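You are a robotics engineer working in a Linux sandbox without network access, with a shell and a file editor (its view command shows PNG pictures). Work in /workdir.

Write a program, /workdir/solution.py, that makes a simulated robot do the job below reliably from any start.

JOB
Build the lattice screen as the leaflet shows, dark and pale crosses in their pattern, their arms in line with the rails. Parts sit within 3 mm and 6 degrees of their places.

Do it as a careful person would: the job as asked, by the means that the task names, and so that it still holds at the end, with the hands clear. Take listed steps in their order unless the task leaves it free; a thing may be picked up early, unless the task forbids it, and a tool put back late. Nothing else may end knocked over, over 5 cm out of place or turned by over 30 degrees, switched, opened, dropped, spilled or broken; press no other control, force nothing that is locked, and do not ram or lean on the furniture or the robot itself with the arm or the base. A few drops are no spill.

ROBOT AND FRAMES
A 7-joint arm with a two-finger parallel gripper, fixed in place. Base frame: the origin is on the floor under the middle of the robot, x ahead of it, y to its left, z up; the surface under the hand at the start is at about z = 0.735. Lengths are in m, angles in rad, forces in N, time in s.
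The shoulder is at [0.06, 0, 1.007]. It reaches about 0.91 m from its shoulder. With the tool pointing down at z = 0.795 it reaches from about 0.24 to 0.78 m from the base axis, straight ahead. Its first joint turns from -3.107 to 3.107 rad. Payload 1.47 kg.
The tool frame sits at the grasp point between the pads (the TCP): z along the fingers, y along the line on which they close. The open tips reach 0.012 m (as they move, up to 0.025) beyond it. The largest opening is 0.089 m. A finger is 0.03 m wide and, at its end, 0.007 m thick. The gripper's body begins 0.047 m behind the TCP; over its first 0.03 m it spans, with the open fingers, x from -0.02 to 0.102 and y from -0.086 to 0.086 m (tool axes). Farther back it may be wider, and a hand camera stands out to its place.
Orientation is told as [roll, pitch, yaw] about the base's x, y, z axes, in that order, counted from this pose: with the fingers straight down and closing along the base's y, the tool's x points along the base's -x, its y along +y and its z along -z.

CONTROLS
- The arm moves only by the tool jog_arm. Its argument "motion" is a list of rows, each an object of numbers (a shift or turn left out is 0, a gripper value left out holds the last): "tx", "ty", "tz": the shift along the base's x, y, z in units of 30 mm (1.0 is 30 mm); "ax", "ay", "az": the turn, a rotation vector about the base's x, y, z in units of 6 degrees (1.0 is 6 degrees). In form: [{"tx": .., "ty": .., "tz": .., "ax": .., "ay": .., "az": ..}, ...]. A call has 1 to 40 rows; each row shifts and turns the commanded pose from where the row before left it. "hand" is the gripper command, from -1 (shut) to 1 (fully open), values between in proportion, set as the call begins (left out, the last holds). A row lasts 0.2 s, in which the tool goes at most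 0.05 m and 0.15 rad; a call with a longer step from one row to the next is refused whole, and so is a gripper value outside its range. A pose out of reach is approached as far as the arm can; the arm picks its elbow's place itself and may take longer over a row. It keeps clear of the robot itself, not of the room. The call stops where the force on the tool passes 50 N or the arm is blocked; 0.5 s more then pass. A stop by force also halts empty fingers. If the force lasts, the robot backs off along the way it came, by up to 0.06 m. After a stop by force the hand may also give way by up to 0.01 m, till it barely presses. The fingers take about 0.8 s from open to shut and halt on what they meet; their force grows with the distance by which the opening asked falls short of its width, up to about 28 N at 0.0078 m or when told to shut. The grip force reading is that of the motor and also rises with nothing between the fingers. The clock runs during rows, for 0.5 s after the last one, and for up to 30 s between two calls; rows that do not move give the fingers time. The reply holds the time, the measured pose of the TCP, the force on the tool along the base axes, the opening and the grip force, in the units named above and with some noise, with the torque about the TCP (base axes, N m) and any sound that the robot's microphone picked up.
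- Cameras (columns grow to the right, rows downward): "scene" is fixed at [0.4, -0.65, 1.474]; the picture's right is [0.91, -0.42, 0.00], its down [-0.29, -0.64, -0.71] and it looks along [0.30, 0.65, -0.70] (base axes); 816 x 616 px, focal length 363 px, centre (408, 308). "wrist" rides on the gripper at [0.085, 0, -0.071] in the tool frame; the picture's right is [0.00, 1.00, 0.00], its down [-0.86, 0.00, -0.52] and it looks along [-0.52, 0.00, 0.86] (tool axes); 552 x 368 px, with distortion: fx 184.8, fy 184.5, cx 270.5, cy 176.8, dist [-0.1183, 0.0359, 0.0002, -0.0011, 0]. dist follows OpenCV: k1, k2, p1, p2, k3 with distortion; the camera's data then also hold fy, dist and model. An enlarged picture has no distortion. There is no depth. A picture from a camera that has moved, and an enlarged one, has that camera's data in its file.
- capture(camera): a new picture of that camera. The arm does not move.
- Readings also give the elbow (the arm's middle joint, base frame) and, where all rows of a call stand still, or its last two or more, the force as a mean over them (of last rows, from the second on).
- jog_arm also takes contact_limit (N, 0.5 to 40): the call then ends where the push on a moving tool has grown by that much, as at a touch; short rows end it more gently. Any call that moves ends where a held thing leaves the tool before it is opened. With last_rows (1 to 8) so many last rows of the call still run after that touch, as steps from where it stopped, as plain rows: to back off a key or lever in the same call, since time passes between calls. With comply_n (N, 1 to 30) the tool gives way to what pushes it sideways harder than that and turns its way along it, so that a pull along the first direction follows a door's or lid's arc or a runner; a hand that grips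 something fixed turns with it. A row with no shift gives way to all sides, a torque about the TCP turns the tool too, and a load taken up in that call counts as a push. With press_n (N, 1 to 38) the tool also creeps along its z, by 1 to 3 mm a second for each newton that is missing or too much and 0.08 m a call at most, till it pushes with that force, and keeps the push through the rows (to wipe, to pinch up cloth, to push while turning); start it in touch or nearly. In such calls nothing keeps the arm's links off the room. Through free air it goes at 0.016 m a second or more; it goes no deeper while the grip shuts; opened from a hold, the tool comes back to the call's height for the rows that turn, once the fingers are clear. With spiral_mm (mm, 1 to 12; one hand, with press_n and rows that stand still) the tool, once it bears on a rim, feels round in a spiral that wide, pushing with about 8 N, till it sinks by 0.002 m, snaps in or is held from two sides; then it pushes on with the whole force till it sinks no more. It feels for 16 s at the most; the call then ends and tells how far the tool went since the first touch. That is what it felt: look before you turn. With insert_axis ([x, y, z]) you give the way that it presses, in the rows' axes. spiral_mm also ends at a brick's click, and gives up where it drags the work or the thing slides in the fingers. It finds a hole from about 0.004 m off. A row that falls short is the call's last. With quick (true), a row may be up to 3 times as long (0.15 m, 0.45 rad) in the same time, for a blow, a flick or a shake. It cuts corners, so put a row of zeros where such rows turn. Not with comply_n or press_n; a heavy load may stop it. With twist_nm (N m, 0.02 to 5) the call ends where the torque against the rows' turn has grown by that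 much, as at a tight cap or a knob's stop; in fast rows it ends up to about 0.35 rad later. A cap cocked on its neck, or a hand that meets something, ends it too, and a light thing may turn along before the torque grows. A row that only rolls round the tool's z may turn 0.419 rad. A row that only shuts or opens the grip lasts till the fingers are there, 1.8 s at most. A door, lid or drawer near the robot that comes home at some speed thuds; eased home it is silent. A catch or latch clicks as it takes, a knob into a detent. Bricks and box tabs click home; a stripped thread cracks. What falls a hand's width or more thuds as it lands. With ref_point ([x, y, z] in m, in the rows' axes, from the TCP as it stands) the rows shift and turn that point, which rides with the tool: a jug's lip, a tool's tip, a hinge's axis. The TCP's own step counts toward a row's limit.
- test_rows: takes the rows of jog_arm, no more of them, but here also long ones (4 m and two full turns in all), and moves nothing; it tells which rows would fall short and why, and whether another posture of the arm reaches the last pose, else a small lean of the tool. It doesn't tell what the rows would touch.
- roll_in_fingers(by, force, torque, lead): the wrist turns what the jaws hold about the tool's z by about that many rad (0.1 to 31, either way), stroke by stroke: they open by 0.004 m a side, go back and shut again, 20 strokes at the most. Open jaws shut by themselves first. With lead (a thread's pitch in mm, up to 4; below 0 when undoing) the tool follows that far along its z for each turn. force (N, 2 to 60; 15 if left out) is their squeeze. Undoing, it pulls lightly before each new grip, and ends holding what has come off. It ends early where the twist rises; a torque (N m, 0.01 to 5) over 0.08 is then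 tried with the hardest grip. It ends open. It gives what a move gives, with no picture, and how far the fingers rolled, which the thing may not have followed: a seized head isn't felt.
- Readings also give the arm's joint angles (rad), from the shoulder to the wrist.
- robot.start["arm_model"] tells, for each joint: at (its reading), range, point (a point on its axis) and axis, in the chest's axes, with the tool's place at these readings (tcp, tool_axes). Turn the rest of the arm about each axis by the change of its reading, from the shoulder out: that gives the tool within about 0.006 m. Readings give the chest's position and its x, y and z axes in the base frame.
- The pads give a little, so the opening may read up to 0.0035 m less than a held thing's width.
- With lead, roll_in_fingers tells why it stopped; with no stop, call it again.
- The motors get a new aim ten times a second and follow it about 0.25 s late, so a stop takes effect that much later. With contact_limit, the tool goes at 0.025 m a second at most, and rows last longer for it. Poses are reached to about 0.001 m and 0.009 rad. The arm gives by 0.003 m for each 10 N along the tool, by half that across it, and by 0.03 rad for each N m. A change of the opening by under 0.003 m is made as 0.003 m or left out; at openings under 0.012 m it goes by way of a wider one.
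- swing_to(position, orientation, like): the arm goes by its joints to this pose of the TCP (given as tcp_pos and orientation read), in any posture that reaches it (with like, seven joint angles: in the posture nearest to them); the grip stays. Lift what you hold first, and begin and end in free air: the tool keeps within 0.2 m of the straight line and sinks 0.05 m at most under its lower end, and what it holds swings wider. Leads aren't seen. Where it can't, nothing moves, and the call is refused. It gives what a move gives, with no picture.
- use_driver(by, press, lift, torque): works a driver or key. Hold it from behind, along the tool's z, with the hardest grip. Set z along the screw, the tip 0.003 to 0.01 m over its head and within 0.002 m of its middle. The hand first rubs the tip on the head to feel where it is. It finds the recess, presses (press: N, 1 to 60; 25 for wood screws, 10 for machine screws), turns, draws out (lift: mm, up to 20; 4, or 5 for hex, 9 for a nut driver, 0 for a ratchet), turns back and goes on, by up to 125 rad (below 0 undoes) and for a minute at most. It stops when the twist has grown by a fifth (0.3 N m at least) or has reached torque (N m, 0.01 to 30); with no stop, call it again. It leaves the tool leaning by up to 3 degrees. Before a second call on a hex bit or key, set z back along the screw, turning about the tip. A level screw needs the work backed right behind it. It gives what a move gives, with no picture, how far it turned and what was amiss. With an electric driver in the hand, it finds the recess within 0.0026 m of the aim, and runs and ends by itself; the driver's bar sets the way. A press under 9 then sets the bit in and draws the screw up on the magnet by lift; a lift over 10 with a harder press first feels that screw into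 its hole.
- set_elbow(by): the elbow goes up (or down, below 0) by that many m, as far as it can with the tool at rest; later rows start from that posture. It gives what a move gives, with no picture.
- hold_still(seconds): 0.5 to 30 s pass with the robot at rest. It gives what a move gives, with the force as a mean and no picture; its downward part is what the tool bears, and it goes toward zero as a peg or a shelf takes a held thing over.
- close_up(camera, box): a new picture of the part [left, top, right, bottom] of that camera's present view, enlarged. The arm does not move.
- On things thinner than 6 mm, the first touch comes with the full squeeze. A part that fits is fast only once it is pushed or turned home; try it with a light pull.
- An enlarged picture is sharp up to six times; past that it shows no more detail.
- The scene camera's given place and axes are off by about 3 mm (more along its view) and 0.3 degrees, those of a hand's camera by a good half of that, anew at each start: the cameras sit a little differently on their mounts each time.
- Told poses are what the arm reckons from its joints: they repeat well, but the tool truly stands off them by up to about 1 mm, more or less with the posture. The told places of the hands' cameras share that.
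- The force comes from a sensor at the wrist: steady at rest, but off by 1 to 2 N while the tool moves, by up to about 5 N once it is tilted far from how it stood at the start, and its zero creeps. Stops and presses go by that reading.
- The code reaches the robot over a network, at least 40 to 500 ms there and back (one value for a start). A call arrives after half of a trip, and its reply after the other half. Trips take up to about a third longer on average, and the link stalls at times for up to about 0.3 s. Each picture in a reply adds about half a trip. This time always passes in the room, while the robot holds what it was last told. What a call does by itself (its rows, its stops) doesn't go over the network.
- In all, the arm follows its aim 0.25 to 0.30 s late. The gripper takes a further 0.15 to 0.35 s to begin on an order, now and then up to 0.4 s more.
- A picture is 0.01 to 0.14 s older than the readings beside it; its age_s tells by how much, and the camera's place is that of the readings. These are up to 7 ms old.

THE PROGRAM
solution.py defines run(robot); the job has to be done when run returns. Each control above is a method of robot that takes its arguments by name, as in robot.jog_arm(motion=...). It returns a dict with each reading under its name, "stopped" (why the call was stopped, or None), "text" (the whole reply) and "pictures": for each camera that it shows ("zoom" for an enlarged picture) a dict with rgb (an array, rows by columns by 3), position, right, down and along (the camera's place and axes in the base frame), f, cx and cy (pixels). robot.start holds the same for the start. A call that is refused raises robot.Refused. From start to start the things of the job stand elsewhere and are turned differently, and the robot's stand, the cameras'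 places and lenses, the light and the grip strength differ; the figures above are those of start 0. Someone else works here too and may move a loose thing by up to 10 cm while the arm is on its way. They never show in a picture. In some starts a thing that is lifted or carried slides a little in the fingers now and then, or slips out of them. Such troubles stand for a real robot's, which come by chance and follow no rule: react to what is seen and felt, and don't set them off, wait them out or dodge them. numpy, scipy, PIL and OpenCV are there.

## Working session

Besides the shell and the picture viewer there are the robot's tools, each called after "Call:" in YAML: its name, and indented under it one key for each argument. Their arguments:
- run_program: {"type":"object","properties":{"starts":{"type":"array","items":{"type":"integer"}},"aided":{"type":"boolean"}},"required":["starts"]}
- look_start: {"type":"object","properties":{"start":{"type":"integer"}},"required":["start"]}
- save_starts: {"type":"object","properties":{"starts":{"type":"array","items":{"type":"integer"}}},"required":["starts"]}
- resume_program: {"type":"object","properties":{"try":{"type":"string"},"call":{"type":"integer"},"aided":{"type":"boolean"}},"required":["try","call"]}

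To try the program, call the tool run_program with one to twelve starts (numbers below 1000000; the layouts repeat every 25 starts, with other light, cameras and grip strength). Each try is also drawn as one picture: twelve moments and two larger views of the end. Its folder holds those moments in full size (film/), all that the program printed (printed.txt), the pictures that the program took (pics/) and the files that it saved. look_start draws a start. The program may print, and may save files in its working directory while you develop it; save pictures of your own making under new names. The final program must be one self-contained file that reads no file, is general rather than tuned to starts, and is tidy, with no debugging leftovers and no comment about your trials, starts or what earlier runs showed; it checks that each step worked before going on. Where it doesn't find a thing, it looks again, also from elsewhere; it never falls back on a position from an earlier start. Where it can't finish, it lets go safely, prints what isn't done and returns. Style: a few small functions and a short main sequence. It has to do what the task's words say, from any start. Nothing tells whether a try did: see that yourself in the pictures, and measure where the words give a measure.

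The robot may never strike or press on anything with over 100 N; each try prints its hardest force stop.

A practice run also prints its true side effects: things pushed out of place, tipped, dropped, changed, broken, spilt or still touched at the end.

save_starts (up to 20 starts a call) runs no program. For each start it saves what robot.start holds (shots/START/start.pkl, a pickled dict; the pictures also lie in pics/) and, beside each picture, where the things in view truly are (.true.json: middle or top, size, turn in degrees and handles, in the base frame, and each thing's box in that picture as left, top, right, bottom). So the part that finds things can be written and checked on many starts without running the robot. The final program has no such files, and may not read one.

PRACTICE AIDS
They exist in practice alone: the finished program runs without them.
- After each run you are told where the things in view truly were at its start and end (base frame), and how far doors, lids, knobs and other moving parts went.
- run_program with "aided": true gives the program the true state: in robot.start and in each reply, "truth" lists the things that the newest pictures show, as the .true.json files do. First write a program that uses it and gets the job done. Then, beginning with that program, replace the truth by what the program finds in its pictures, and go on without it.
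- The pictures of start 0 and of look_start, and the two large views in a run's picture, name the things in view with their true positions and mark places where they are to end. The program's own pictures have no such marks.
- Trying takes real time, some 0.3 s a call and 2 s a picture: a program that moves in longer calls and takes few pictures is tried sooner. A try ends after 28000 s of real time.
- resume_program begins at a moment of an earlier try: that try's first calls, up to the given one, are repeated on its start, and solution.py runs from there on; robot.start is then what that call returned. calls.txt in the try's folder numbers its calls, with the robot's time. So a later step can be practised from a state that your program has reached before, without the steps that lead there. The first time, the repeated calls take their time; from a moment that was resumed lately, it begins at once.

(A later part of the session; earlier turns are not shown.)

```bash
cd /workdir; cat src/f_build.py
```

```text
# ---------------------------------------------------------------- the job

PATTERN = ("dark pale pale dark", "pale dark dark pale", "dark pale pale dark")
# The fixed furnishings of the work mat, as they stand round the screen's foot.
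FURNISHINGS = [("mat", pose((0, 0.07, -0.025))),
               ("leaflet", pose((0, 0.14, -0.025), 60 * DEG * X) @ pose(0.15 * Y)),
               ("long rack", pose((0.255, 0.075, -0.019))),
               *(("rack", pose((x, y, -0.019))) for x in (-0.24, 0.24) for y in (-0.085, -0.15))]
DETOURS = [*((x, y, 0) for x in (-0.24, 0, 0.24) for y in (-0.14, 0)), (-0.33, -0.03, 0), (0.33, -0.03, 0)]
SEAT = {"cross": 26 * MM, "finial": 14 * MM, "crest": 16 * MM, "rail": 61 * MM}


@dataclass(eq=False)
class Slot:
    """A place in the screen, along the rail of the slot below, and the part that is in it."""
    kind: str
    below: "Slot" = None
    along: float = 0.0
    dark: bool = False
    part: Thing = None

    def __str__(self):
        return f"{'dark ' * self.dark}{self.kind}"

    @property
    def pose(self):
        rail = self.below.part.pose
        return levelled(rail, rail[:3, 0]) @ pose((self.along, 0, 9 * MM + SEAT[self.kind]))

    def takes(self, thing):
        return (thing.kind, thing.dark) == (self.kind, self.dark)

    def rests_on(self, other):
        """Whether the part in this slot has to come off before the one in the other can."""
        if not self.below:
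            return False
        beneath = self.kind == "rail" and other.kind == "cross" and other.below is self.below
        return beneath or other is self.below or self.below.rests_on(other)

    def suits(self, thing, distance, angle):
        """Whether the thing stands in this slot to within that distance and angle."""
        turns = itertools.product(alike(self.kind, thing.pose), turns_of(self.kind, self.pose))
        if self.kind == "finial":
            lean = np.arccos(min(thing.pose[:3, 2] @ self.pose[:3, 2], 1))
        else:
            lean = min(np.linalg.norm(difference(one, other)[1]) for one, other in turns)
        note("MISFIT", str(self), round(np.linalg.norm(thing.place - self.pose[:3, 3]) * 1000, 1), round(lean / DEG, 1), thing.place.round(4))
        return np.linalg.norm(thing.place - self.pose[:3, 3]) < distance and lean < angle


def leaflet_steps(foot):
    rail, slots = Slot("foot", part=foot), []
    for tier in PATTERN:
        slots += [Slot("cross", rail, x * MM, tone == "dark") for x, tone in zip(HOLES["rail"], tier.split())]
        rail = Slot("rail", rail)
        slots.append(rail)
    return slots + [Slot("crest", rail), Slot("finial", rail, -75 * MM), Slot("finial", rail, 75 * MM)]


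def levelled(where, along):
    """The upright pose at this place whose x axis keeps its line and points the given way."""
    x = unit(where[:3, 0] * (1, 1, 0))
    x *= np.sign(x @ along)
    return frame(where[:3, 3], x, np.cross(Z, x), Z)


def turns_of(kind, where, step=180):
    """The pose turned about its own z axis in all the ways that are as good."""
    return [where @ pose(turn=angle * DEG * Z) for angle in range(0, 360, 15 if kind == "finial" else step)]


class Builder:
    def __init__(self, robot):
        self.arm = Arm(robot)
        self.linkage = self.arm.linkage
        self.foot, self.furnishings, self.loose, self.slots = None, [], [], []
        self.vanished = []      # things that a close look did not find where they had been seen
        self.wary = True        # false once nothing but the last resorts is left to get at a part
        self.held, self.in_hand, self.grasp = None, None, None
        self.table, self.pale_tone = TABLE + 0.1, None

    # ---- what is where

    @property
    def placed(self):
        return [slot.part for slot in self.slots if slot.part]

    @property
    def fixed(self):
        return self.furnishings + [self.foot] * bool(self.foot)

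    @property
    def mat(self):
        return self.furnishings[0]

    def things(self, without=None):
        return [thing for thing in self.fixed + self.loose + self.placed if thing is not without]

    def relief(self, without=None, finished=False):
        return Relief(self.things(without) + (self.finished_screen() if finished else []), self.table)

    def finished_screen(self):
        slots = leaflet_steps(self.foot)
        for slot in slots:
            slot.part = Thing(slot.kind, slot.pose)
        return [slot.part for slot in slots]

    def open_slots(self):
        return [slot for slot in self.slots if not slot.part]

    def vacate(self, slot):
        """Counts the slot's part as a loose one again, and gives it."""
        self.loose.append(slot.part)
        slot.part = None
        return self.loose[-1]

    def allot(self, things):
        """The surest of the things for each open slot, as far as there are any."""
        spare, allotted = sorted(things, key=lambda thing: -thing.sureness), {}
        for slot in self.open_slots():
            part = next((thing for thing in spare if slot.takes(thing) and thing not in allotted.values()), None)
            if part:
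                allotted[slot] = part
        return allotted

    def missing(self):
        """The open slots for which no part has been found beyond doubt."""
        allotted = self.allot([thing for thing in self.loose if thing.sureness > 1.15])
        return [slot for slot in self.open_slots() if slot not in allotted]

    def in_range(self, point):
        """Whether a loose part could be at this point."""
        if self.slots:
            x, y, _ = apply(inverse(self.mat.pose), point)
            if y < -0.32 or (abs(x) < 0.19 and y > 0.1):
                return False
        return 0.2 < np.linalg.norm((point - self.linkage.shoulder)[:2]) < 0.92

    # ---- getting about

    def travel(self, goal, relief=None):
        """Takes the hand, with what it holds, clear of everything to the goal."""
        arm, relief = self.arm, relief or self.relief()
        body = hand_points(round(arm.gap / (2 * MM)) * 2 * MM)
        if self.held:
            body = np.vstack([body, apply(self.in_hand, self.held.shape.skin)])
        detours = apply(self.foot.pose, DETOURS) if self.foot else []
        for _ in range(6):
            rows = route(self.linkage, relief, arm.aim, goal, body, detours, 0 if self.held else TABLE + 0.125)
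            if rows is None:
                raise Mishap("there is no free way")
            for chunk in portions(rows, 16):
                if not arm.follow(chunk) and "robot's body" not in arm.reply["stopped"]:
                    raise Mishap(f"the arm was stopped: {arm.reply['stopped']}")
                on_course = near(arm.tool, chunk[-1], 10 * MM, 4 * DEG)
                arm.aim = arm.aim if on_course else arm.tool
                arm.straighten(lambda tools: relief.margin_at(tools, body).min() >= 8 * MM)
                if not on_course:
                    note("OFF COURSE")
                    break
            else:
                return arm.move(goal, rest=0)
        raise Mishap("the arm is held up on its way")

    def view_from(self, tools, relief):
        """Goes to the first of these tool poses that is in free air; tells whether there was one."""
        tools = np.array(tools)
        free = relief.admits(self.linkage, tools)[1] & (relief.margin_at(tools, hand_points(0.09)) > 0.02)
        if free.any():
            self.travel(tools[free.argmax()], relief)
        return free.any()

    def polar(self, azimuth, radius, height, twist, lean=0):
        """A tool pose round the shoulder; without twist the camera looks toward the robot."""
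        place = self.linkage.shoulder * (1, 1, 0) + (radius * np.cos(azimuth), radius * np.sin(azimuth), height)
        return pose(place, (azimuth - np.pi - twist) * Z) @ DOWN @ pose(turn=lean * Y)

    def get_ready(self):
        """Takes up a plain posture, high above the table and clear of the robot's mast."""
        x, y, _ = self.arm.tool[:3, 3] - self.linkage.shoulder
        self.arm.move(nudged(self.arm.tool, max(1.08 - self.arm.tool[2, 3], 0) * Z))
        self.arm.swing(self.polar(np.clip(np.arctan2(y, x), 0, 90 * DEG), 0.45, 1.08, -90 * DEG))

    def withdraw(self):
        """Takes the hand well clear of the screen."""
        x, y, _ = self.foot.place - self.linkage.shoulder
        self.view_from([self.polar(np.arctan2(y, x), 0.33, 1.15, -90 * DEG)], self.relief())

    def tour(self, round_):
        """Pictures of the whole table within reach; each round takes them from other places."""
        radius, twists = ((0.53, (-90, 90)), (0.45, (-135, 135)), (0.6, (-30, 30)))[round_ % 3]
        self.arm.grip(0.089)
        relief, views = self.relief(), []
        for twist, azimuths in zip(twists, (range(100, 0, -16), range(0, 101, 16))):
            for azimuth in azimuths:
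                tools = [self.polar(azimuth * DEG, radius - inward, height, twist * DEG)
                         for inward in (0, 0.06, 0.12) for height in (1.02, 1.06, 1.1)]
                if self.view_from(tools, relief):
                    views += [self.arm.picture(box) for box in ([15, 25, 292, 210], [250, 25, 527, 210])]
        return views

    def look_at(self, points, sights):
        """Pictures of the points, one for each (twist, lean) in degrees that the arm can take."""
        relief, middle, views = self.relief(), (points.min(axis=0) + points.max(axis=0)) / 2, []
        x, y, _ = middle - self.linkage.shoulder
        for twist, lean in sights:
            tool = self.polar(np.arctan2(y, x), 0, 0, twist * DEG, lean * DEG)
            camera = tool @ WRIST_CAMERA
            if self.view_from([nudged(tool, middle - camera[:3, 3] - distance * camera[:3, 2])
                               for distance in (0.22, 0.26, 0.3, 0.34, 0.38)], relief):
                if self.arm.gap < 0.08:
                    self.arm.grip(0.089)
                views.append(self.arm.picture_of(points))
        return views

    # ---- looking for things

    def find_foot(self, views):
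        """Finds the screen's foot, and by looks at it from all sides how the camera sits."""
        found = search(views, {"foot"}, self.in_range)
        note("feet", [(thing.place.round(3), round(thing.support, 2)) for thing in found])
        if not found:
            raise Mishap("the screen's foot is not to be seen")
        self.set_foot(found[0].pose)
        self.table += 0.1
        looks = self.look_at(self.foot.points, [(90, 0), (90, -30), (45, 25), (0, 0), (0, -20), (-45, 25),
                                                (-90, -30), (-90, 0)])
        where = calibrate([(SHAPES["foot"], self.foot.pose, looks)])[0]
        self.set_foot(calibrate([(SHAPES["foot"], settle("foot", where, looks).pose, looks)])[0])
        racks = [(thing.shape, thing.pose, best_views(views, thing.kind, thing.pose))
                 for thing in self.furnishings if thing.kind.endswith("rack")]
        views = looks + best_views(views, "rail", self.foot.pose)
        where = calibrate([(SHAPES["rail"], self.foot.pose, views), *racks])[0]
        note("foot", where.round(4), "mount", (np.concatenate(difference(np.eye(4), View.mount)) * 1000).round(2), fit(SHAPES["rail"], where, looks)[1])
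        if fit(SHAPES["rail"], where, looks)[1] < SURE["rail"]:
            self.table, View.mount = TABLE + 0.1, np.eye(4)
            raise Mishap("the screen's foot is not where it seemed to be")
        self.set_foot(where)
        self.slots = leaflet_steps(self.foot)
        return looks

    def set_foot(self, where):
        self.foot = Thing("foot", levelled(where, np.cross(where[:3, 3] - self.linkage.shoulder, Z)))
        self.table = self.foot.place[2] - 34 * MM
        if not self.slots:      # they stay where they are if the foot is moved later on
            self.furnishings = [Thing(kind, self.foot.pose @ place) for kind, place in FURNISHINGS]

    def take_stock(self, views):
        """Checks the known parts against these pictures, and looks for the missing ones in them."""
        for thing in list(self.loose):
            shown, thing.moves = best_views(views, thing.kind, thing.pose), min(thing.moves, 1)
            if shown and not self.refine(thing, shown, 3, 5):
                self.loose.remove(thing)
        for rests in (RESTS, RESTS + LEANS):
            kinds = {slot.kind for slot in self.missing()}
            found = search(views, kinds, self.in_range, self.things(without=self.mat), rests) if kinds else []
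            found = [thing for thing in found if thing.sureness > 1.2 or not any(map(thing.overlaps, self.vanished))]
            tones = {thing: thing.tone(views) for thing in found if thing.kind == "cross"}
            self.pale_tone = self.pale_tone or max(tones.values(), default=None)
            for thing in found:
                thing.dark = thing in tones and bool(tones[thing] < 0.52 * self.pale_tone)
                note("found", len(rests), thing.kind, thing.dark, thing.place.round(4), round(thing.support, 2), round(slant(thing.pose) / DEG), round(tones.get(thing, 0)))
            self.loose = list(self.allot(self.loose + found).values())
        self.ground()

    def ground(self):
        """Sets the parts that rest on the table or the mat to just that height."""
        for thing, level in itertools.product(self.loose, (self.table, self.mat.place[2])):
            sunk = level - thing.points[:, 2].min()
            if -1.5 * MM < sunk < 3 * MM:
                thing.pose = nudged(thing.pose, sunk * Z)
            if thing.kind == "finial":      # it is the same all round, and its grasps count from a level x axis
                thing.pose = thing.pose @ pose(turn=-np.arctan2(*thing.pose[2, :2]) * Z)

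    def inspect(self):
        """Looks over the parts that were built in last, and opens the slots that are amiss."""
        latest = [slot for slot in self.slots if slot.part][-5:]
        if not latest:
            return
        views = self.look_at(np.vstack([slot.part.points for slot in latest]), [(140, -20), (-140, -20)])
        for slot in reversed(latest if views else []):
            thing = copy.copy(slot.part)    # while it is in order, the closer look from before holds
            borne = [other for other in self.slots if other.part and other.rests_on(slot)]
            seen = self.refine(thing, views, 1, 3) or (
                not borne and self.refine(thing, self.look_at(thing.points, [(110, -10), (-110, -10), (90, 0)]), 1, 3))
            note("INSPECT", len(borne), seen)
            if (seen and not slot.suits(thing, 3 * MM, 4.5 * DEG)) or not (seen or borne):
                slot.part = thing
                for opened in [slot, *borne]:
                    self.vacate(opened)

    def survey(self):
        """Finds out anew where everything is."""
        if not self.slots:
            self.get_ready()
        self.inspect()
        views = []
        for round_ in range(3):
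            views += self.tour(round_)
            if not (round_ or self.placed):
< truncated lines 303-425 >
...ged(goal @ inverse(in_hand), waiting))
            view = self.look_at_held([apply(goal, lattice((-0.06, -0.02, -0.035), (0.06, 0.02, -0.025), 1))])
            if not near(in_hand, self.in_hand, 3 * MM, 4 * DEG):
                continue
            unseen = bearer and thing.kind != "rail" and not self.refine(bearer, [view], 0.7, (0.1, 0.1, 0.3))
            if bearer:      # the aim leans toward the foot's plumb line, so that the pegs' play doesn't add up
                plumb = np.clip((self.foot.place - bearer.place) * (1, 1, 0), -0.35 * MM, 0.35 * MM)
                goal = nudged(bearer.pose @ inverse(bearer_pose) @ goal, plumb)
            aside = 0.5 * MM * np.sqrt(attempt) * np.array([np.cos(2.4 * attempt), np.sin(2.4 * attempt), 0])
            if self.lower(nudged(goal, aside), exact=bool(bearer)):
                self.let_go(goal)
                if not self.refine(thing, [self.arm.picture_of(thing.points)], (1.5, 1.5, 1), 3):
                    raise Mishap(f"the {thing.kind} did not stay as it was put")
                return
            if unseen:
                break
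        raise Mishap(f"the {thing.kind} does not go in")

    def let_go(self, where):
        thing, self.held = self.held, None
        thing.pose = where
        self.loose.append(thing)
        self.arm.grip(self.grasp.opening)
        self.arm.move(backed(self.arm.aim, RETREAT), pace=10 * MM)

    def rack_places(self, kind):
        """The poses in which the part stands in a rack."""
        holes = {"cross": HOLES, "finial": HOLES, "crest": {"long rack": [0]}}.get(kind, {})
        return [where for rack in self.fixed for x in holes.get(rack.kind, ()) for where in turns_of(
            kind, rack.pose @ pose((x * MM, 0, 6 * MM + SEAT[kind])), 15 if kind == "cross" else 180)]

    def mat_places(self, kind, rest):
        """The poses in which the part rests like this on the mat, well inside its edge and not behind the screen."""
        skin = apply(rest, SHAPES[kind].skin)
        spots = (pose((x, y, -skin[:, 2].min()), turn * DEG * Z) for x, y, turn in
                 grid(np.arange(-0.3, 0.31, 0.03), np.arange(-0.2175, 0.05, 0.03), range(0, 360, 30))
                 if abs(x) > 0.2 or y < -0.07)
        return [self.mat.pose @ spot @ rest for spot in spots if apply(spot, skin)[:, 1].min() > -0.257]

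    def free_places(self, thing, places, sunk=0):
        """(cost, pose) for those of the places that are free and out of the screen's way."""
        relief, goals = self.relief(without=thing, finished=True), []
        for where in places:
            points = apply(where, thing.shape.skin[::3])
            points[:, 2] = np.maximum(points[:, 2], points[:, 2].min() + sunk) + 7.5 * MM
            if relief.margin(points) >= 8 * MM:
                goals.append(((not sunk) + np.linalg.norm(where[:3, 3] - thing.place), where))
        return goals

    def handy(self, thing, goals, rest):
        """Those of the goals from which the part can be taken again, the awkward ones at a higher cost."""
        relief = self.relief(without=thing, finished=True)
        poses, again = np.reshape([where for _, where in goals], (-1, 4, 4)), []
        for tool, opening in retakes(thing.kind, rest):
            margins = relief.margin_at(poses @ tool, hand_points(opening)[::3])
            again.append(workable(self.linkage, relief, poses @ tool, APPROACH)
                         + np.where(margins >= 4 * MM, crowding(margins), np.inf))
        return [(cost + more, where) for (cost, where), more in zip(goals, np.min(again, axis=0)) if more < np.inf]

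    def parking(self, thing):
        """Goals where the part can wait the right way up."""
        goals = self.free_places(thing, self.rack_places(thing.kind), sunk=8.5 * MM)
        if thing.kind in ("rail", "crest"):
            goals += self.free_places(thing, self.mat_places(thing.kind, np.eye(4)))
        return self.handy(thing, goals, np.eye(4))

    def layovers(self, thing):
        """Goals on the way to upright for a part that can't be righted in one go."""
        if thing.kind == "rail":        # let go at a slant, it drops on its broad side
            anywhere = self.free_places(thing, self.mat_places("rail", np.eye(4)))
            goals = self.parking(thing) + [(cost + 5, where) for cost, where in anywhere]
            return [(cost + drop / 5, where @ pose((7 + drop) * MM * Z, 45 * DEG * X))
                    for cost, where in goals for drop in (0, 5, 10)]
        spin, goals = np.arctan2(*thing.pose[2, :2]), []
        if thing.kind == "cross":       # it lies with its arms level, or with one of them touching
            level = np.pi * np.round(spin / np.pi)
            spin = level + np.clip(np.round((spin - level) / (15 * DEG)), -1, 1) * 15 * DEG
        if thing.kind == "crest":       # laid over an end of the top rail, it can be taken by its faces
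            top, relief = self.slots[-1].below.part, self.relief(without=thing)
            spin = np.pi * np.round(spin / np.pi)
            ends = [top.pose @ pose(turn=side * 90 * DEG * Z) @ pose((0, -96 * MM, 16 * MM)) @ LYING
                    for side in (-1, 1) if top]
            goals = [(-5, where) for end in ends if self.plan(Thing("crest", end), self.parking(thing), False, relief)
                     for where in turns_of("crest", end)]
        rest = LYING @ pose(turn=spin * Z)
        places = self.handy(thing, self.free_places(thing, self.mat_places(thing.kind, rest)), rest)
        return goals + [(cost + 200 * drop, nudged(same, drop * Z))
                        for cost, where in places for same in alike(thing.kind, where) for drop in (0, 5 * MM)]

    def pinned(self, thing):
        """Whether another part is in the way of lifting this one."""
        lifted = thing.points[::2] + np.arange(0, 0.25, 4 * MM)[:, None, None] * Z
        clashes = np.zeros(len(lifted))
        for other in self.placed + self.loose * self.wary:
            apart = np.linalg.norm((other.place - thing.place)[:2])
            if other is not thing and apart < other.shape.size + thing.shape.size:
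                clashes += other.shape.contains(apply(inverse(other.pose), lifted)).sum(axis=1)
        return clashes.max() > clashes[0] + 1

    def plan(self, thing, goals, firm, relief=None):
        """The best pickup that also serves one of the goals, as (cost, pose, grasp), or None."""
        relief, best, serving = relief or self.relief(without=thing), None, 0
        if not goals or thing.moves > 4 or self.pinned(thing):
            return None
        for cost, margin, where, way in itertools.islice(pickups(self.linkage, relief, thing, firm, goals), 120):
            if best and cost > best[0] - serving / 2:
                break
            tried = sum(same_grip(tool, where @ way.tool) for tool in thing.attempts)
            if tried > 1 and self.wary:
                continue
            cost += crowding(margin) + 2 * tried
            goal = (not best or cost < best[0]) and delivery(self.linkage, relief, goals, way.hold, way)
            if goal and (not best or cost + goal[0] < best[0]):
                best, serving = (cost + goal[0], where, way), goal[0]
        return best

    def deliver(self, goals):
        """The best goal for the part as it really lies in the fingers."""
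        now = self.arm.tool @ self.in_hand
        goals = [(cost + 0.1 * np.linalg.norm(where[:3, :3] - now[:3, :3]), where) for cost, where in goals]
        really, planned = inverse(self.in_hand), self.grasp.hold
        for hold in [really] + [planned] * bool(near(self.in_hand, inverse(planned), 1.5 * MM, 5 * DEG)):
            goal = delivery(self.linkage, self.relief(), goals, hold, self.grasp)
            if goal:
                return goal[1]
        raise Mishap(f"the {self.held.kind} lies badly in the fingers")

    def carry(self, thing, goals, bearer=None):
        """Moves the part to one of the goals, firmly held if they are on a bearer; tells whether it can."""
        for _ in range(4):
            pickup = self.plan(thing, goals, firm=bool(bearer))
            note("CARRY" if not bearer else "", thing.kind, thing.place.round(3), len(goals), bool(pickup))
            if not pickup:
                return False
            if self.pick(thing, *pickup[1:]):
                self.put(goals, bearer)
                return True
        raise Mishap(f"the {thing.kind} looks different every time")

    def park(self, thing):
        return self.carry(thing, self.parking(thing))

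    def shift(self, things):
        """Moves one of the things to where it waits upright, or on its way there; tells whether it can."""
        return any(map(self.park, things)) or any(self.carry(thing, self.layovers(thing)) for thing in things)

    def pry(self, things):
        """Shifts one of the things by a makeshift grasp; tells whether it can."""
        for thing in things:
            thing.pinches = pinches(thing)
        return self.shift(things)

    def fetch(self, thing):
        """Shifts the part till it waits upright, as far as that can be done; tells whether it was moved."""
        moved = False
        while not (moved and thing.upright) and (self.shift([thing]) or self.pry([thing])):
            moved = True
        return moved

    def dig_out(self, thing):
        """Takes the screen down as far as it shuts the part in, and fetches that; tells whether this helps."""
        goals = self.parking(thing) + self.layovers(thing)
        for kept in reversed(range(0, len(self.placed), 5)):
            others = [other for other in self.things(without=thing) if other not in self.placed[kept:]]
            if self.plan(thing, goals, False, Relief(others, self.table)):
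                for slot in reversed([slot for slot in self.slots if slot.part][kept:]):
                    if not self.park(self.vacate(slot)):
                        return False
                return self.fetch(thing)
        return False

    def install(self, slot, parts):
        """Puts the handiest of the parts in the slot; tells whether one can be taken firmly enough."""
        goals = [(0, where) for where in turns_of(slot.kind, slot.pose)]
        plans = {thing: self.plan(thing, goals, firm=True) for thing in parts}
        thing = min(filter(plans.get, parts), default=None,
                    key=lambda thing: plans[thing][0] + 8 * min(self.distance_from_screen(thing), 0.18))
        if not (thing and self.carry(thing, goals, slot.below.part)):
            return False
        if slot.suits(thing, 2.5 * MM, 3 * DEG):
            self.loose.remove(thing)
            slot.part = thing
            if slot.kind == "rail":
                thing.pose = levelled(thing.pose, self.foot.pose[:3, 0])
        return True

    def distance_from_screen(self, thing):
        x, y, _ = apply(inverse(self.foot.pose), thing.place)
        return np.hypot(max(abs(x) - 0.1, 0), y)

    def on_screen(self, thing):
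        x, y, z = apply(inverse(self.foot.pose), thing.points).T
        return ((abs(x) < 0.105) & (abs(y) < 0.02) & (z > 0)).any()

    def clear_site(self):
        """Parks the parts that the rising screen would shut in."""
        later = Relief(self.fixed + self.finished_screen(), self.table)
        for thing in sorted(self.loose, key=self.distance_from_screen):
            distance, behind = self.distance_from_screen(thing), apply(inverse(self.foot.pose), thing.place)[1] > -0.03
            if thing.moves or thing.upright and (distance > 0.15 or (thing.kind == "cross" and not behind)):
                continue
            ways = itertools.islice(pickups(self.linkage, later, thing, firm=thing.upright), 8)
            roomy = any(margin >= 8 * MM or not thing.upright for _, margin, _, _ in ways)
            if not roomy or (behind and distance < 0.13) or (not thing.upright and distance < 0.2):
                (self.park if thing.upright else self.fetch)(thing)

    def fill(self, slot):
        """Does the next thing that is needed to get a part into this slot."""
        intruders = list(filter(self.on_screen, self.loose))
        parts = intruders or sorted(filter(slot.takes, self.loose), key=self.distance_from_screen)
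        neighbours = [other for other in self.loose if not other.moves and other not in parts
                      and any(np.linalg.norm(other.place - thing.place) < 0.15 for thing in parts)]
        self.wary = (self.install(slot, list(filter(slot.takes, parts)))
                     or self.shift(parts) or self.shift(neighbours) or self.pry(parts)
                     or (not (self.wary or intruders) and any(map(self.dig_out, parts))))
        if not self.wary:
            raise Mishap(f"no {slot} can be taken")

    def build(self):
        """Fills the slots in the leaflet's order, and looks each tier over before going on."""
        self.clear_site()
        while self.open_slots():
            slot = self.open_slots()[0]
            self.fill(slot)
            if slot.part and (slot.along > 0.05 or slot.kind == "rail" or not self.open_slots()):
                self.inspect()

    def set_down(self):
        """Lowers the held part till it touches, over a free spot of the mat if there is a way, and lets go."""
        arm, rest = self.arm, DOWN @ self.in_hand
        rest[:3, 3] = 0
        with suppress(Mishap):
            goals = self.free_places(self.held, self.mat_places(self.held.kind, rest))
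            above = self.deliver([(cost, nudged(where, HOVER * Z)) for cost, where in goals])
            self.travel(above @ inverse(self.in_hand))
        arm.glide(nudged(arm.aim, (TABLE - arm.aim[2, 3]) * Z), 3 * MM, contact_limit=3)
        self.let_go(arm.tool @ self.in_hand)

    def recover(self):
        """Gets the hand empty and clear of everything."""
        arm = self.arm
        if self.held:
            arm.glide(nudged(arm.tool, 10 * MM * Z), 4 * MM, rest=5)
        for way_out in (lambda: self.put(self.parking(self.held)), self.set_down):
            with suppress(Exception):
                if self.holding:
                    way_out()
        self.held = None
        arm.glide(backed(arm.tool, 30 * MM), 8 * MM)
        arm.glide(nudged(arm.tool, 20 * MM * Z))


def run(robot):
    builder, setbacks = Builder(robot), []
    while setbacks.count(len(builder.placed)) < 8:
        try:
            builder.survey()
            note(experiment(builder))
            builder.build()
            builder.withdraw()
            print("The screen is built.")
            return
        except Exception as mishap:     # whatever went wrong, the hand is freed and all is looked at anew
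            print("Looking again:", mishap)
            note("MISHAP", mishap, "" if isinstance(mishap, Mishap) else "BUG " + __import__("traceback").format_exc())
            setbacks.append(len(builder.placed))
            builder.recover()
    print("Not done:", ", ".join(map(str, builder.open_slots())) or "the screen")
```

```bash
cd /workdir; grep -n -E "crest|MISHAP|experiment|HIDE" runs/025_start2017/log.txt | cut -c1-200 | head -80; cat src/z_dev.py
```

```text
83:134 found 9 crest False [0.6571 0.3523 0.7678] 0.74 0 0
93:134 CARRY crest [0.657 0.352 0.768] 6 True
94:134 PICK crest False [0.6571 0.3523 0.768 ] firm True rolled False cost -0.27 0.014 0.026000000000000002 slant 0
99:135 refine crest 0.95 [0.7 0.2 0.2] [ 0.   0.5 -0.3] fit002
102:135 refine crest 0.85 [ 0.1 -0.1 -0.2] [-0.  -0.1  0.1] fit003
106:137 held crest ((0.75), ([ 0.1, -0.1,  0.2]), ([-0.1,  0. ,  0.1])) ((0.76), ([ 0. , -0.1,  0.2]), ([-0.1, -0. ,  0.1])) 
110:139 held crest ((0.76), ([0.1, 0.3, 0.1]), ([ 0.1, -0.1,  0.1])) ((0.77), ([0.1, 0.4, 0. ]), ([ 0.1, -0.1,  0. ])) 
117:139 refine crest 0.93 [0.5 1.1 0.2] [0.2 0.2 0.2] fit006
690:287 MISHAP the cross is not where it was 
763:295 refine crest 0.0 [0. 0. 0.] [0. 0. 0.] fit125
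766:399 found 14 crest False [0.6782 0.4734 0.7925] 0.46 37 0
767:399 missing ['crest']
822:407 refine crest 0.31 [-2.4  7.9 -5.2] [2.2 2.2 2.4] fit129
825:489 missing ['crest']
869:624 missing ['crest']
1037:674 MISHAP no crest can be taken 
1111:724 missing ['crest']
1160:811 missing ['crest']
1202:935 missing ['crest']
1205:935 MISHAP no crest can be taken 
1283:993 missing ['crest']
1338:1088 missing ['crest']
1383:1190 missing ['crest']
1386:1190 MISHAP no crest can be taken 
1464:1222 missing ['crest']
1519:1293 missing ['crest']
1561:1358 missing ['crest']
1564:1358 MISHAP no crest can be taken 
1642:1397 missing ['crest']
1697:1474 missing ['crest']
1745:1550 missing ['crest']
1748:1550 MISHAP no crest can be taken 
1826:1591 missing ['crest']
1881:1664 missing ['crest']
1923:1757 missing ['crest']
1926:1757 MISHAP no crest can be taken 
2004:1794 missing ['crest']
2059:1859 missing ['crest']
2101:1953 missing ['crest']
2104:1953 MISHAP no crest can be taken 
2182:1991 missing ['crest']
2237:2049 missing ['crest']
2279:2136 missing ['crest']
2282:2136 MISHAP no crest can be taken 


_LOG = None
_N = [0]
def note(*a):
    global _LOG
    import time
    if _LOG is None: _LOG = open('log.txt', 'w')
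    with np.printoptions(suppress=True, linewidth=250):
        print(f"{time.process_time():.0f}", *(str(x).replace('\n', ' ').replace('np.float64','').replace('array','') for x in a), file=_LOG, flush=True)
def show(view, shape, where):
    _N[0] += 1
    im = np.clip(255 * (view.rgb / 255) ** 0.65, 0, 255).astype(np.uint8)
    e = shape.outline((inverse(where) @ view.camera)[:3, 3]); P = apply(where, e[:, :3])
    for p, ok in zip(view.project(P), view.sees(P)):
        if abs(p).max() < 5000: cv2.circle(im, tuple(np.round(p * 16).astype(int)), 9, (0, 255, 0) if ok else (255, 0, 0), -1, cv2.LINE_AA, 4)
    cv2.imwrite(f'fit{_N[0]:03d}.jpg', im[..., ::-1])
    return f'fit{_N[0]:03d}'
def dump(b):
    import pickle
    _N[0] += 1
    pickle.dump([(t.kind, t.pose, t.dark) for t in [b.foot] + b.loose], open(f'lay{_N[0]:03d}.pkl', 'wb'))
    return f'lay{_N[0]:03d}'
def experiment(b):
    import os, resource, re
    m = re.search(r"start(2\d\d\d)$", os.getcwd())
    if m and not hasattr(b, "hidden"):
        b.hidden, kind = True, ("finial", "crest")[int(m[1]) % 2]
        goals = [(0, w) for x in (0, 0.02, -0.02) for w in turns_of(kind, b.foot.pose @ pose((x, 0.07, -0.025 - SHAPES[kind].low[2])))]
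        note("HIDDEN", any(b.carry(t, goals) for t in list(b.loose) if t.kind == kind and t.upright))
    return f"{os.getcwd()} {resource.getrusage(0).ru_maxrss // 1000} MB"
def _clumsy():
    import os, re
    m = re.search(r"start(1\d\d\d)$", os.getcwd())
    if not m: return
    rng, left, pick = np.random.default_rng(int(m[1])), [5], Builder.pick
    def clumsy(b, thing, where, way):
        ok = pick(b, thing, where, way)
        if ok and left[0] and len(b.placed) >= 4 and rng.random() < 0.3 and apply(inverse(b.foot.pose), thing.place)[1] > -0.17 and b.distance_from_screen(thing) > 0.13:
            left[0] -= 1
            to = unit((b.foot.place - thing.place) * (1, 1, 0)) * rng.uniform(0, 0.04) + rng.uniform(0, 0.03) * Z
            with suppress(Mishap):
                b.travel(nudged(b.arm.aim, to))
            note("LETGO", thing.kind, apply(inverse(b.foot.pose), (b.arm.tool @ b.in_hand)[:3, 3]).round(3))
            b.arm.grip(min(way.opening + 0.02, 0.089)); b.arm.glide(backed(b.arm.tool, 0.04)); b.arm.grip(0)
            raise Mishap("experiment")
        return ok
    Builder.pick = clumsy
_clumsy()
```

```bash
cd /workdir; sed -n 298,428p src/f_build.py
```

```text
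        self.inspect()
        views = []
        for round_ in range(3):
            views += self.tour(round_)
            if not (round_ or self.placed):
                views += self.find_foot(views)
            self.take_stock(views)
            note("missing", [str(slot) for slot in self.missing()])
            if not self.missing():
                break
        note(dump(self))

    def refine(self, thing, views, shift, turn):
        """Corrects a thing's pose from close pictures; tells whether they show it there."""
        if not views:
            return False
        others = [other for other in self.loose + self.placed + [self.held]
                  if other and 0 < np.linalg.norm(other.place - thing.place) < other.shape.size + 0.12]
        views = [view.behind(others) for view in views]
        kind = "rail" if thing is self.foot else thing.kind
        shape = SHAPES[kind]
        where, thing.support = match(kind, thing.pose, views, shift, turn)
        if thing.sureness < 1.4:
            rough, _ = climb(shape, thing.pose, views, 5 * MM, 8 * MM / shape.size)
            other, support = match(kind, rough, views, shift, turn)
            if support > thing.support + 0.05:
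                where, thing.support = other, support
        note("refine", thing.kind, round(thing.support, 2), (difference(thing.pose, where)[0] / MM).round(1), (difference(thing.pose, where)[1] / DEG).round(1), show(views[-1], shape, where))
        if thing.sureness > 1:
            thing.pose = where
        return thing.sureness > 1

    @property
    def holding(self):
        return bool(self.held) and self.arm.gap > self.grasp.shut + 4 * MM

    def look_at_held(self, also=()):
        """Measures how the part lies in the fingers; gives the picture."""
        tool, thing = self.arm.tool, self.held
        if not self.holding:
            raise Mishap(f"the {thing.kind} is not in the fingers")
        thing.pose = tool @ self.in_hand
        view = self.arm.picture_of(np.vstack([thing.points, *also]))
        where, thing.support = locate_held(thing, tool, view, self.grasp.firm)
        note(show(view, thing.shape, where))
        if thing.sureness > 0.7:
            thing.pose, self.in_hand = where, inverse(tool) @ where
        elif abs(self.arm.gap - self.grasp.width) > 3 * MM:
            raise Mishap(f"the {thing.kind} lies badly in the fingers")
        return view

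    # ---- handling parts

    def pick(self, thing, where, way):
        """Takes the thing, unless a close look shows that this needs a new plan; tells which."""
        note("PICK", thing.kind, thing.dark, where[:3, 3].round(4), "firm", way.firm, "rolled", way.rolled, "cost", round(way.cost, 2), round(way.width, 4), way.opening, "slant", round(slant(where @ way.tool) / DEG))
        arm, thing.pose, views = self.arm, where, []
        arm.grip(way.opening)
        self.travel(backed(where @ way.tool, APPROACH))
        for first in (True, False):
            views.append(arm.picture_of(thing.points))
            if not self.refine(thing, views, (2, 2, 0.6), 4):
                self.loose.remove(thing)
                self.vanished.append(thing)
                raise Mishap(f"the {thing.kind} is not where it was")
            if first and not near(thing.pose, where, 2.5 * MM, 5 * DEG):
                return False
            if first:
                arm.move(backed(thing.pose @ way.tool, 35 * MM), rest=0)
            arm.glide(thing.pose @ way.tool, 5 * MM, contact_limit=6)
            if not near(arm.tool, thing.pose @ way.tool, 3 * MM, 3 * DEG):
                thing.attempts += (arm.tool,)
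                raise Mishap(f"the fingers met something at the {thing.kind}")
        if way.rolled:      # the part tips as the fingers shut, and must not press on the screen then
            arm.glide(nudged(arm.aim, (9 if self.on_screen(thing) else -5) * MM * Z), MM, contact_limit=3)
        self.lift(thing, way)
        return True

    def lift(self, thing, way):
        """Shuts the fingers on the thing and lifts it, unless they have caught on something else."""
        arm, force = self.arm, np.array(self.arm.reply["force"])
        arm.grip(way.shut)
        self.in_hand = inverse(arm.tool) @ thing.pose @ way.tool @ inverse(way.hold)
        self.in_hand[1, 3] = inverse(way.hold)[1, 3]
        thing.attempts += (arm.tool,)
        caught = np.linalg.norm(arm.reply["force"] - force) > 9
        lifted = not caught and arm.glide(nudged(arm.aim, 22 * MM * Z), 5 * MM, contact_limit=10)
        if caught or not (lifted or "left the tool" in arm.reply["stopped"]):
            arm.grip(way.opening)
            raise Mishap(f"the {thing.kind} does not come away")
        self.loose.remove(thing)
        self.held, self.grasp, thing.moves, thing.pinches = thing, way, thing.moves + 1, ()
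        if not lifted:
            raise Mishap(f"the {thing.kind} has slipped")
        if not (thing.kind == "crest" and way.firm and self.on_screen(thing)):
            self.look_at_held()

    def press(self, tool):
        """Goes down till the held part bears; gives how high above this pose the tool then is."""
        if self.arm.glide(nudged(tool, -5 * MM * Z), 1.5 * MM, rest=0, contact_limit=4):
            self.arm.glide(self.arm.tool)
        note("lowered, high by", ((self.arm.tool - tool)[:3, 3] / MM).round(1))
        return self.arm.tool[2, 3] - tool[2, 3]

    def lower(self, goal, exact):
        """Lets the held part down on its goal; tells whether it got as far down, or exactly that far."""
        arm, tool = self.arm, goal @ inverse(self.in_hand)
        arm.move(nudged(tool, 14 * MM * Z), pace=6 * MM, rest=0)
        high = self.press(tool)
        if self.holding and 2.5 * MM < high < 10 * MM:
            # A peg has caught on the rim of its hole: shake it in.
            t = np.linspace(0, 2 * np.pi, 25)
            arm.follow(nudged(tool, np.c_[np.sin(2 * t), np.sin(3 * t), high / MM - 0.5 - 0.4 * t] * MM),
                       contact_limit=12)
            high = self.press(tool)
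        if self.holding and (abs(high) if exact else high) < 3.5 * MM:
            return True
        arm.move(nudged(arm.tool, max(HOVER - high, 5 * MM) * Z), pace=5 * MM)
        return False

    def put(self, goals, bearer=None):
        """Sets the held part on the best of the goals, which may ride on a bearer that is looked at first."""
        thing, bearer_pose = self.held, bearer.pose if bearer else None
        # The crest can't be made out against a rail of the same wood, so it waits beside it.
        waiting = HOVER * Z - 0.07 * self.foot.pose[:3, 1] * bool(bearer and thing.kind == "crest")
        for attempt in range(8):
            goal, in_hand = self.deliver(goals), self.in_hand
            self.travel(nudged(goal @ inverse(in_hand), waiting))
            view = self.look_at_held([apply(goal, lattice((-0.06, -0.02, -0.035), (0.06, 0.02, -0.025), 1))])
            if not near(in_hand, self.in_hand, 3 * MM, 4 * DEG):
                continue
```

```bash
cd /workdir; ls runs/025_start2017 | grep -v fit | head -30; sed -n 686,692p runs/025_start2017/log.txt | cut -c1-200; sed -n 750,770p runs/025_start2017/log.txt | cut -c1-200; sed -n 112,120p runs/025_start2017/log.txt | cut -c1-200; cat src/d_find.py
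```

```text
calls.txt
film
film.png
lay001.pkl
lay136.pkl
lay179.pkl
lay191.pkl
lay203.pkl
lay215.pkl
lay227.pkl
lay239.pkl
lay251.pkl
log.txt
pics
printed.txt
solution.py
287     954.5 [0.2196, 0.6301, 0.8032] [0.211, 1.032, -2.684] F [0.3, 0.5, 0.1] gap 0.0281 j -0.15 2.145 None
287 swung [-0.4  0.4  0.2  0.1  2.5  1.7]
287     955.4 [0.2199, 0.6298, 0.8027] [0.215, 1.031, -2.682] F [0.2, 0.0, 0.0] gap 0.0281 j -0.15 2.145 None
287 refine cross 0.08 [0.2 0.1 0.1] [-60.9 -18.4  -1. ] fit117
287 MISHAP the cross is not where it was 
287     957.8 [0.1943, 0.6242, 0.8178] [0.213, 1.031, -2.683] F [0.1, 0.2, 0.0] gap 0.0281 j -0.131 2.142 None
287     959.1 [0.1944, 0.6241, 0.8377] [0.214, 1.032, -2.683] F [0.0, 0.0, -0.5] gap 0.0281 j -0.127 2.112 None
294 swivel [-0.46  0.03  0.51 -0.   -0.1   0.01  0.08] [1.12 0.18 0.   1.67 0.   1.29 1.57] 0.003 True
294     1039.8 [0.2924, 0.4765, 1.0204] [0.002, -0.002, 2.685] F [0.1, 1.0, -0.2] gap 0.0884 j 0.038 1.578 None
294 swung [-0.   0.1  0.4 -0.9  2.7 -2.8]
294     1040.7 [0.2924, 0.4764, 1.0202] [0.002, -0.002, 2.685] F [0.0, 0.9, -0.1] gap 0.0884 j 0.04 1.578 None
294     1043.5 [0.1524, 0.5221, 1.0199] [0.0, -0.002, 2.965] F [0.8, 0.9, 0.0] gap 0.0884 j 0.192 1.595 None
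294     1044.5 [0.152, 0.5213, 1.0204] [0.0, -0.002, 2.965] F [0.7, 0.7, -0.1] gap 0.0884 j 0.194 1.595 None
295     1047.3 [0.0046, 0.5266, 1.0199] [0.0, 0.0, -3.034] F [0.1, 0.7, -0.2] gap 0.0884 j 0.346 1.613 None
295 swivel [-0.31  0.01  0.35  0.   -0.07  0.    0.04] [1.68 0.18 0.   1.67 0.   1.29 1.57] 0.002 True
295     1048.5 [0.0048, 0.5269, 1.0204] [0.0, -0.002, -3.034] F [0.0, 0.6, 0.3] gap 0.0884 j 0.072 1.574 None
295 swung [ 0.1 -0.2  0.4 -0.2  2.   2.9]
295     1049.4 [0.0048, 0.5268, 1.0201] [0.0, -0.002, -3.034] F [0.1, 0.6, 0.3] gap 0.0884 j 0.073 1.576 None
295 refine rail 0.82 [ 0.2  0.6 -1.2] [ 0.1 -0.1 -0.1] fit123
295 refine finial 0.49 [-0.1 -0.1  0. ] [-0.2 -0.3  0. ] fit124
295 refine crest 0.0 [0. 0. 0.] [0. 0. 0.] fit125
295 refine finial 0.74 [-0.4  0.2 -0.3] [ 0.1 -0.3  0.1] fit126
399 found 14 cross True [0.3224 0.5762 0.754 ] 0.32 89 66
399 found 14 crest False [0.6782 0.4734 0.7925] 0.46 37 0
399 missing ['crest']
399     1081.0 [0.0048, 0.5268, 1.0201] [0.0, -0.002, -3.034] F [0.0, 0.6, 0.4] gap 0.0884 j 0.073 1.576 None
399     1084.5 [-0.0038, 0.497, 1.0207] [-0.002, 0.0, -1.583] F [0.5, 0.8, -0.3] gap 0.0884 j 0.201 0.152 None
399 swivel [-0.19  0.    0.2  -0.   -0.02  0.    0.01] [1.7  0.08 0.   1.8  0.   1.27 0.14] 0.001 True
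139     200.8 [0.5064, 0.5434, 0.7974] [0.0, 0.0, 2.36] F [0.4, -0.2, -0.1] gap 0.014 j -0.253 1.573 None
139     203.9 [0.5066, 0.5434, 0.7848] [0.0, 0.0, 2.36] F [-0.3, -0.6, 0.6] gap 0.014 j -0.25 1.571 stopped in row 12: the force on the tool changed by as much as was asked; the commanded pose now lie
139 lowered, high by [ 0.6  0.8 -0.2]
139     205.2 [0.5065, 0.5434, 0.7847] [0.0, 0.0, 2.36] F [0.0, -0.3, -0.1] gap 0.0259 j -0.25 1.571 None
139     207.2 [0.5065, 0.5428, 0.8301] [0.0, 0.0, 2.36] F [-0.1, -0.3, 0.0] gap 0.0259 j -0.253 1.578 None
139 refine crest 0.93 [0.5 1.1 0.2] [0.2 0.2 0.2] fit006
139 HIDDEN True
139 /workdir/runs/025_start2017 476 MB
142 CARRY cross [0.361 0.611 0.778] 187 True


# ---------------------------------------------------------------- finding things

TABLE, MAT = 0.735, 0.744
LYING = pose(turn=90 * DEG * X)


def attitudes(step, tilts=(0,), spins=(0,), span=360):
    """Poses spun about their own z axis, tilted, and then turned about the vertical; in degrees."""
    return np.array([pose(turn=turn * Z) @ pose(turn=tilt * X) @ pose(turn=spin * Z)
                     for turn, tilt, spin in grid(range(0, span, step), tilts, spins) * DEG])


# How things may rest on a flat top, or lean on something: kind, height of the middle in mm, and poses.
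RESTS = [("cross", 34, attitudes(22, span=180)), ("cross", 10, attitudes(10, [90], span=180)),
         ("finial", 22, attitudes(360)), ("finial", 10, attitudes(15, [90])),
         ("crest", 24, attitudes(6, span=180)), ("crest", 7, attitudes(8, [90])),
         ("rail", 9, attitudes(3, span=180)), ("rail", 13, attitudes(3, [90], span=180)),
         ("foot", 25, attitudes(3, span=180))]
LEANS = [("cross", 17, attitudes(12, (70, 88), (-35, 0, 35))), ("cross", 28, attitudes(20, (22, 45), (0, 60, 120))),
         ("finial", 16, attitudes(15, (35, 65, 115))), ("crest", 16, attitudes(10, (30, 65, 115, 180))),
         ("rail", 15, attitudes(3, [30]))]
GUESSES = {"cross": 60, "finial": 30, "crest": 25, "rail": 30, "foot": 8}
SURE = {"cross": 0.26, "finial": 0.34, "crest": 0.45, "rail": 0.58, "foot": 0.25}


def scan(view, rests, wanted):
    """Slides sketches of resting things over one picture; gives (rating, kind, pose) of the best."""
    block, border = 48, 160
    view = view.plumb(MAT + 0.02, MM)
    answers = np.pad(view.answers(2), ((0, 0), (border, border + block), (border, border + block)))
    height, width = np.array(answers.shape[1:]) // 2
    phases = answers[:, :2 * height, :2 * width].reshape(8, height, 2, width, 2).transpose(2, 4, 0, 1, 3)
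    windows = np.lib.stride_tricks.sliding_window_view(phases.copy(), (block // 2,) * 2, axis=(3, 4))
    eye, found = view.camera[:3, 3], []
    corners = [(x, y) for x, y in grid(*(np.arange(0, size, block) for size in view.free.shape[::-1]))
               if view.free[y:y + block, x:x + block].max() > 1]
    for kind, lift, leans in rests:
        depth = eye[2] - MAT - lift * MM
        for corner in corners:
            middle = apply(view.camera, np.r_[(np.add(corner, block / 2) - view.centre) / view.f, 1] * depth)
            if not wanted(middle):
                continue
            pixels, directions = sketched(view, SHAPES[kind], nudged(leans, middle))
            x, y = np.clip(pixels - block // 2 + border, 0,
                           (2 * width - block - 1, 2 * height - block - 1)).transpose(2, 0, 1)
            ratings = windows[y % 2, x % 2, directions, y // 2, x // 2].sum(axis=1, dtype=np.int16)
            k, row, column = np.unravel_index(ratings.argmax(), ratings.shape)
            shift = np.array([2 * column - block / 2, block / 2 - 2 * row, 0]) * depth / view.f
            found.append((ratings.max() / 100 / Shape.SAMPLES, kind, nudged(leans[k], middle + shift), eye))
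    return found


@dataclass(eq=False)
class Thing:
    kind: str
    pose: np.ndarray
    support: float = 1.0
    dark: bool = False
    moves: int = 0
    attempts: tuple = ()    # the tool poses of earlier attempts at it
    pinches: tuple = ()     # makeshift grasps for it as it now lies

    @property
    def shape(self):
        return SHAPES[self.kind]

    @property
    def place(self):
        return self.pose[:3, 3]

    @property
    def points(self):
        return apply(self.pose, self.shape.points)

    @property
    def upright(self):
        return slant(self.pose) < 25 * DEG

    @property
    def sureness(self):
        """Above 1 where the pictures bear the thing out."""
        return self.support / SURE[self.kind]

    def overlaps(self, other):
        if np.linalg.norm(self.place - other.place) > self.shape.size + other.shape.size:
            return False
        inside = other.shape.contains(apply(inverse(other.pose) @ self.pose, self.shape.filling))
        return inside.sum() > 0.12 * min(len(self.shape.filling), len(other.shape.filling))

    def tone(self, views):
        """How bright the thing's middle looks."""
        points = apply(self.pose, lattice(-4 * MM * np.ones(3), 4 * MM * np.ones(3), 2 * MM))
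        return np.median([np.median(sample(view.rgb, view.project(points))[:, 1])
                          for view in best_views(views, self.kind, self.pose)])


def best_views(views, kind, where, count=5):
    """The views that show most of the thing, and largest."""
    points = apply(where, SHAPES[kind].skin[::5])
    shares = [view.sees(points).mean() for view in views]
    order = np.argsort([-share ** 2 * view.scale(where[:3, 3]) for share, view in zip(shares, views)])
    return [views[i] for i in order if shares[i] > 0.5][:count]


def settle(kind, where, views):
    """Fits a thing to the pictures; a row of holes may at first be matched one hole off."""
    slides = (0, -50, 50) if kind in ("rail", "foot") else (0,)
    return max((Thing(kind, *match(kind, where @ pose(slide * MM * X), views)) for slide in slides),
               key=lambda thing: thing.support)


def confirm(kind, where, eye, views):
    """Follows up a guess from one picture in all those that show the place."""
    shape, views = SHAPES[kind], best_views(views, kind, where)
    if not views:
        return Thing(kind, where, 0)
    sight = (where[:3, 3] - eye) / (where[2, 3] - eye[2])
    poses = nudged(where, np.outer(np.arange(-12, 40, 2) * MM, sight))
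    where = poses[rate(shape, poses, views, 2 * MM).argmax()]
    thing = settle(kind, climb(shape, where, views, 3 * MM, 7 * MM / shape.size)[0], views)
    if kind in ("cross", "finial") and 0.75 < thing.sureness < 1.3:
        # Its middle may be right while it leans some other way.
        poses = pose(thing.place, Rotation.random(2000, random_state=0).as_rotvec())
        tumbled = settle(kind, poses[rate(shape, poses, views, 2 * MM).argmax()], views)
        return tumbled if tumbled.support > thing.support + 0.02 else thing
    return thing


def search(views, kinds, wanted, known=(), rests=RESTS):
    """The things of these kinds that the pictures show at wanted places besides the known ones, surest first."""
    rests = [rest for rest in rests if rest[0] in kinds]
    guesses = sorted((guess for view in views for guess in scan(view, rests, wanted)), key=lambda g: -g[0])
    tried, candidates, found = {kind: [] for kind in kinds}, [], []
    for _, kind, where, eye in guesses:
        if len(tried[kind]) == GUESSES[kind] or any(map(Thing(kind, nudged(where, 5 * MM * Z)).overlaps, known)):
            continue
        if not any(np.linalg.norm(other[:2, 3] - where[:2, 3]) < 12 * MM
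                   and (abs((other[:3, :3] * where[:3, :3]).sum(axis=0))[[0, 2]] > 0.9).all()
                   for other in tried[kind]):
            tried[kind].append(where)
            candidates.append(confirm(kind, where, eye, views))
    for thing in sorted(candidates, key=lambda thing: -thing.sureness):
        if thing.sureness > 1 and not any(map(thing.overlaps, [*known, *found])):
            found.append(thing)
    return found


def locate_held(thing, tool, view, firm):
    """Fits a held thing to the picture; it may have slid down between the pads, and turned there."""
    long = firm and thing.kind in ("rail", "crest")
    turn, across = (0.7, 3, 0.7) if long else 3, tool[:3, 1]
    reaches = (3, 2, 1.5, 1, 0.7, 0.7) if firm else (6, 5, 4, 3, 2, 1.5, 1, 0.7, 0.7)
    play = 18 if firm else 90

    def merit(result):      # a long part that is held by its middle seldom turns
        return result[1] - long * 0.02 * abs(difference(thing.pose, result[0])[1] @ across) / DEG

    stayed = match(thing.kind, thing.pose, [view], 0.6, turn, tool, reaches, play=play)
    steps = grid(np.arange(-4, 21, 4) * MM, np.arange(-15, 16, 5) * DEG)
    slides = nudged(thing.pose, steps[:, :1] * (across * across[2] - Z), steps[:, 1:] * across)
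    slid, _ = max((fit(thing.shape, where, [view], (1, 1, 3), turn, tool, reaches) for where in slides), key=merit)
    slid = match(thing.kind, slid, [view], (2, 1, 2), turn, tool, reaches, play=play)
    note("held", thing.kind, *[(round(s, 2), (tool[:3, :3].T @ difference(thing.pose, w)[0] / MM).round(1), (tool[:3, :3].T @ difference(thing.pose, w)[1] / DEG).round(1)) for w, s in (stayed, slid)], "SLID" * int(merit(slid) > merit(stayed) + 0.05))
    return slid if merit(slid) > merit(stayed) + 0.05 else stayed
```

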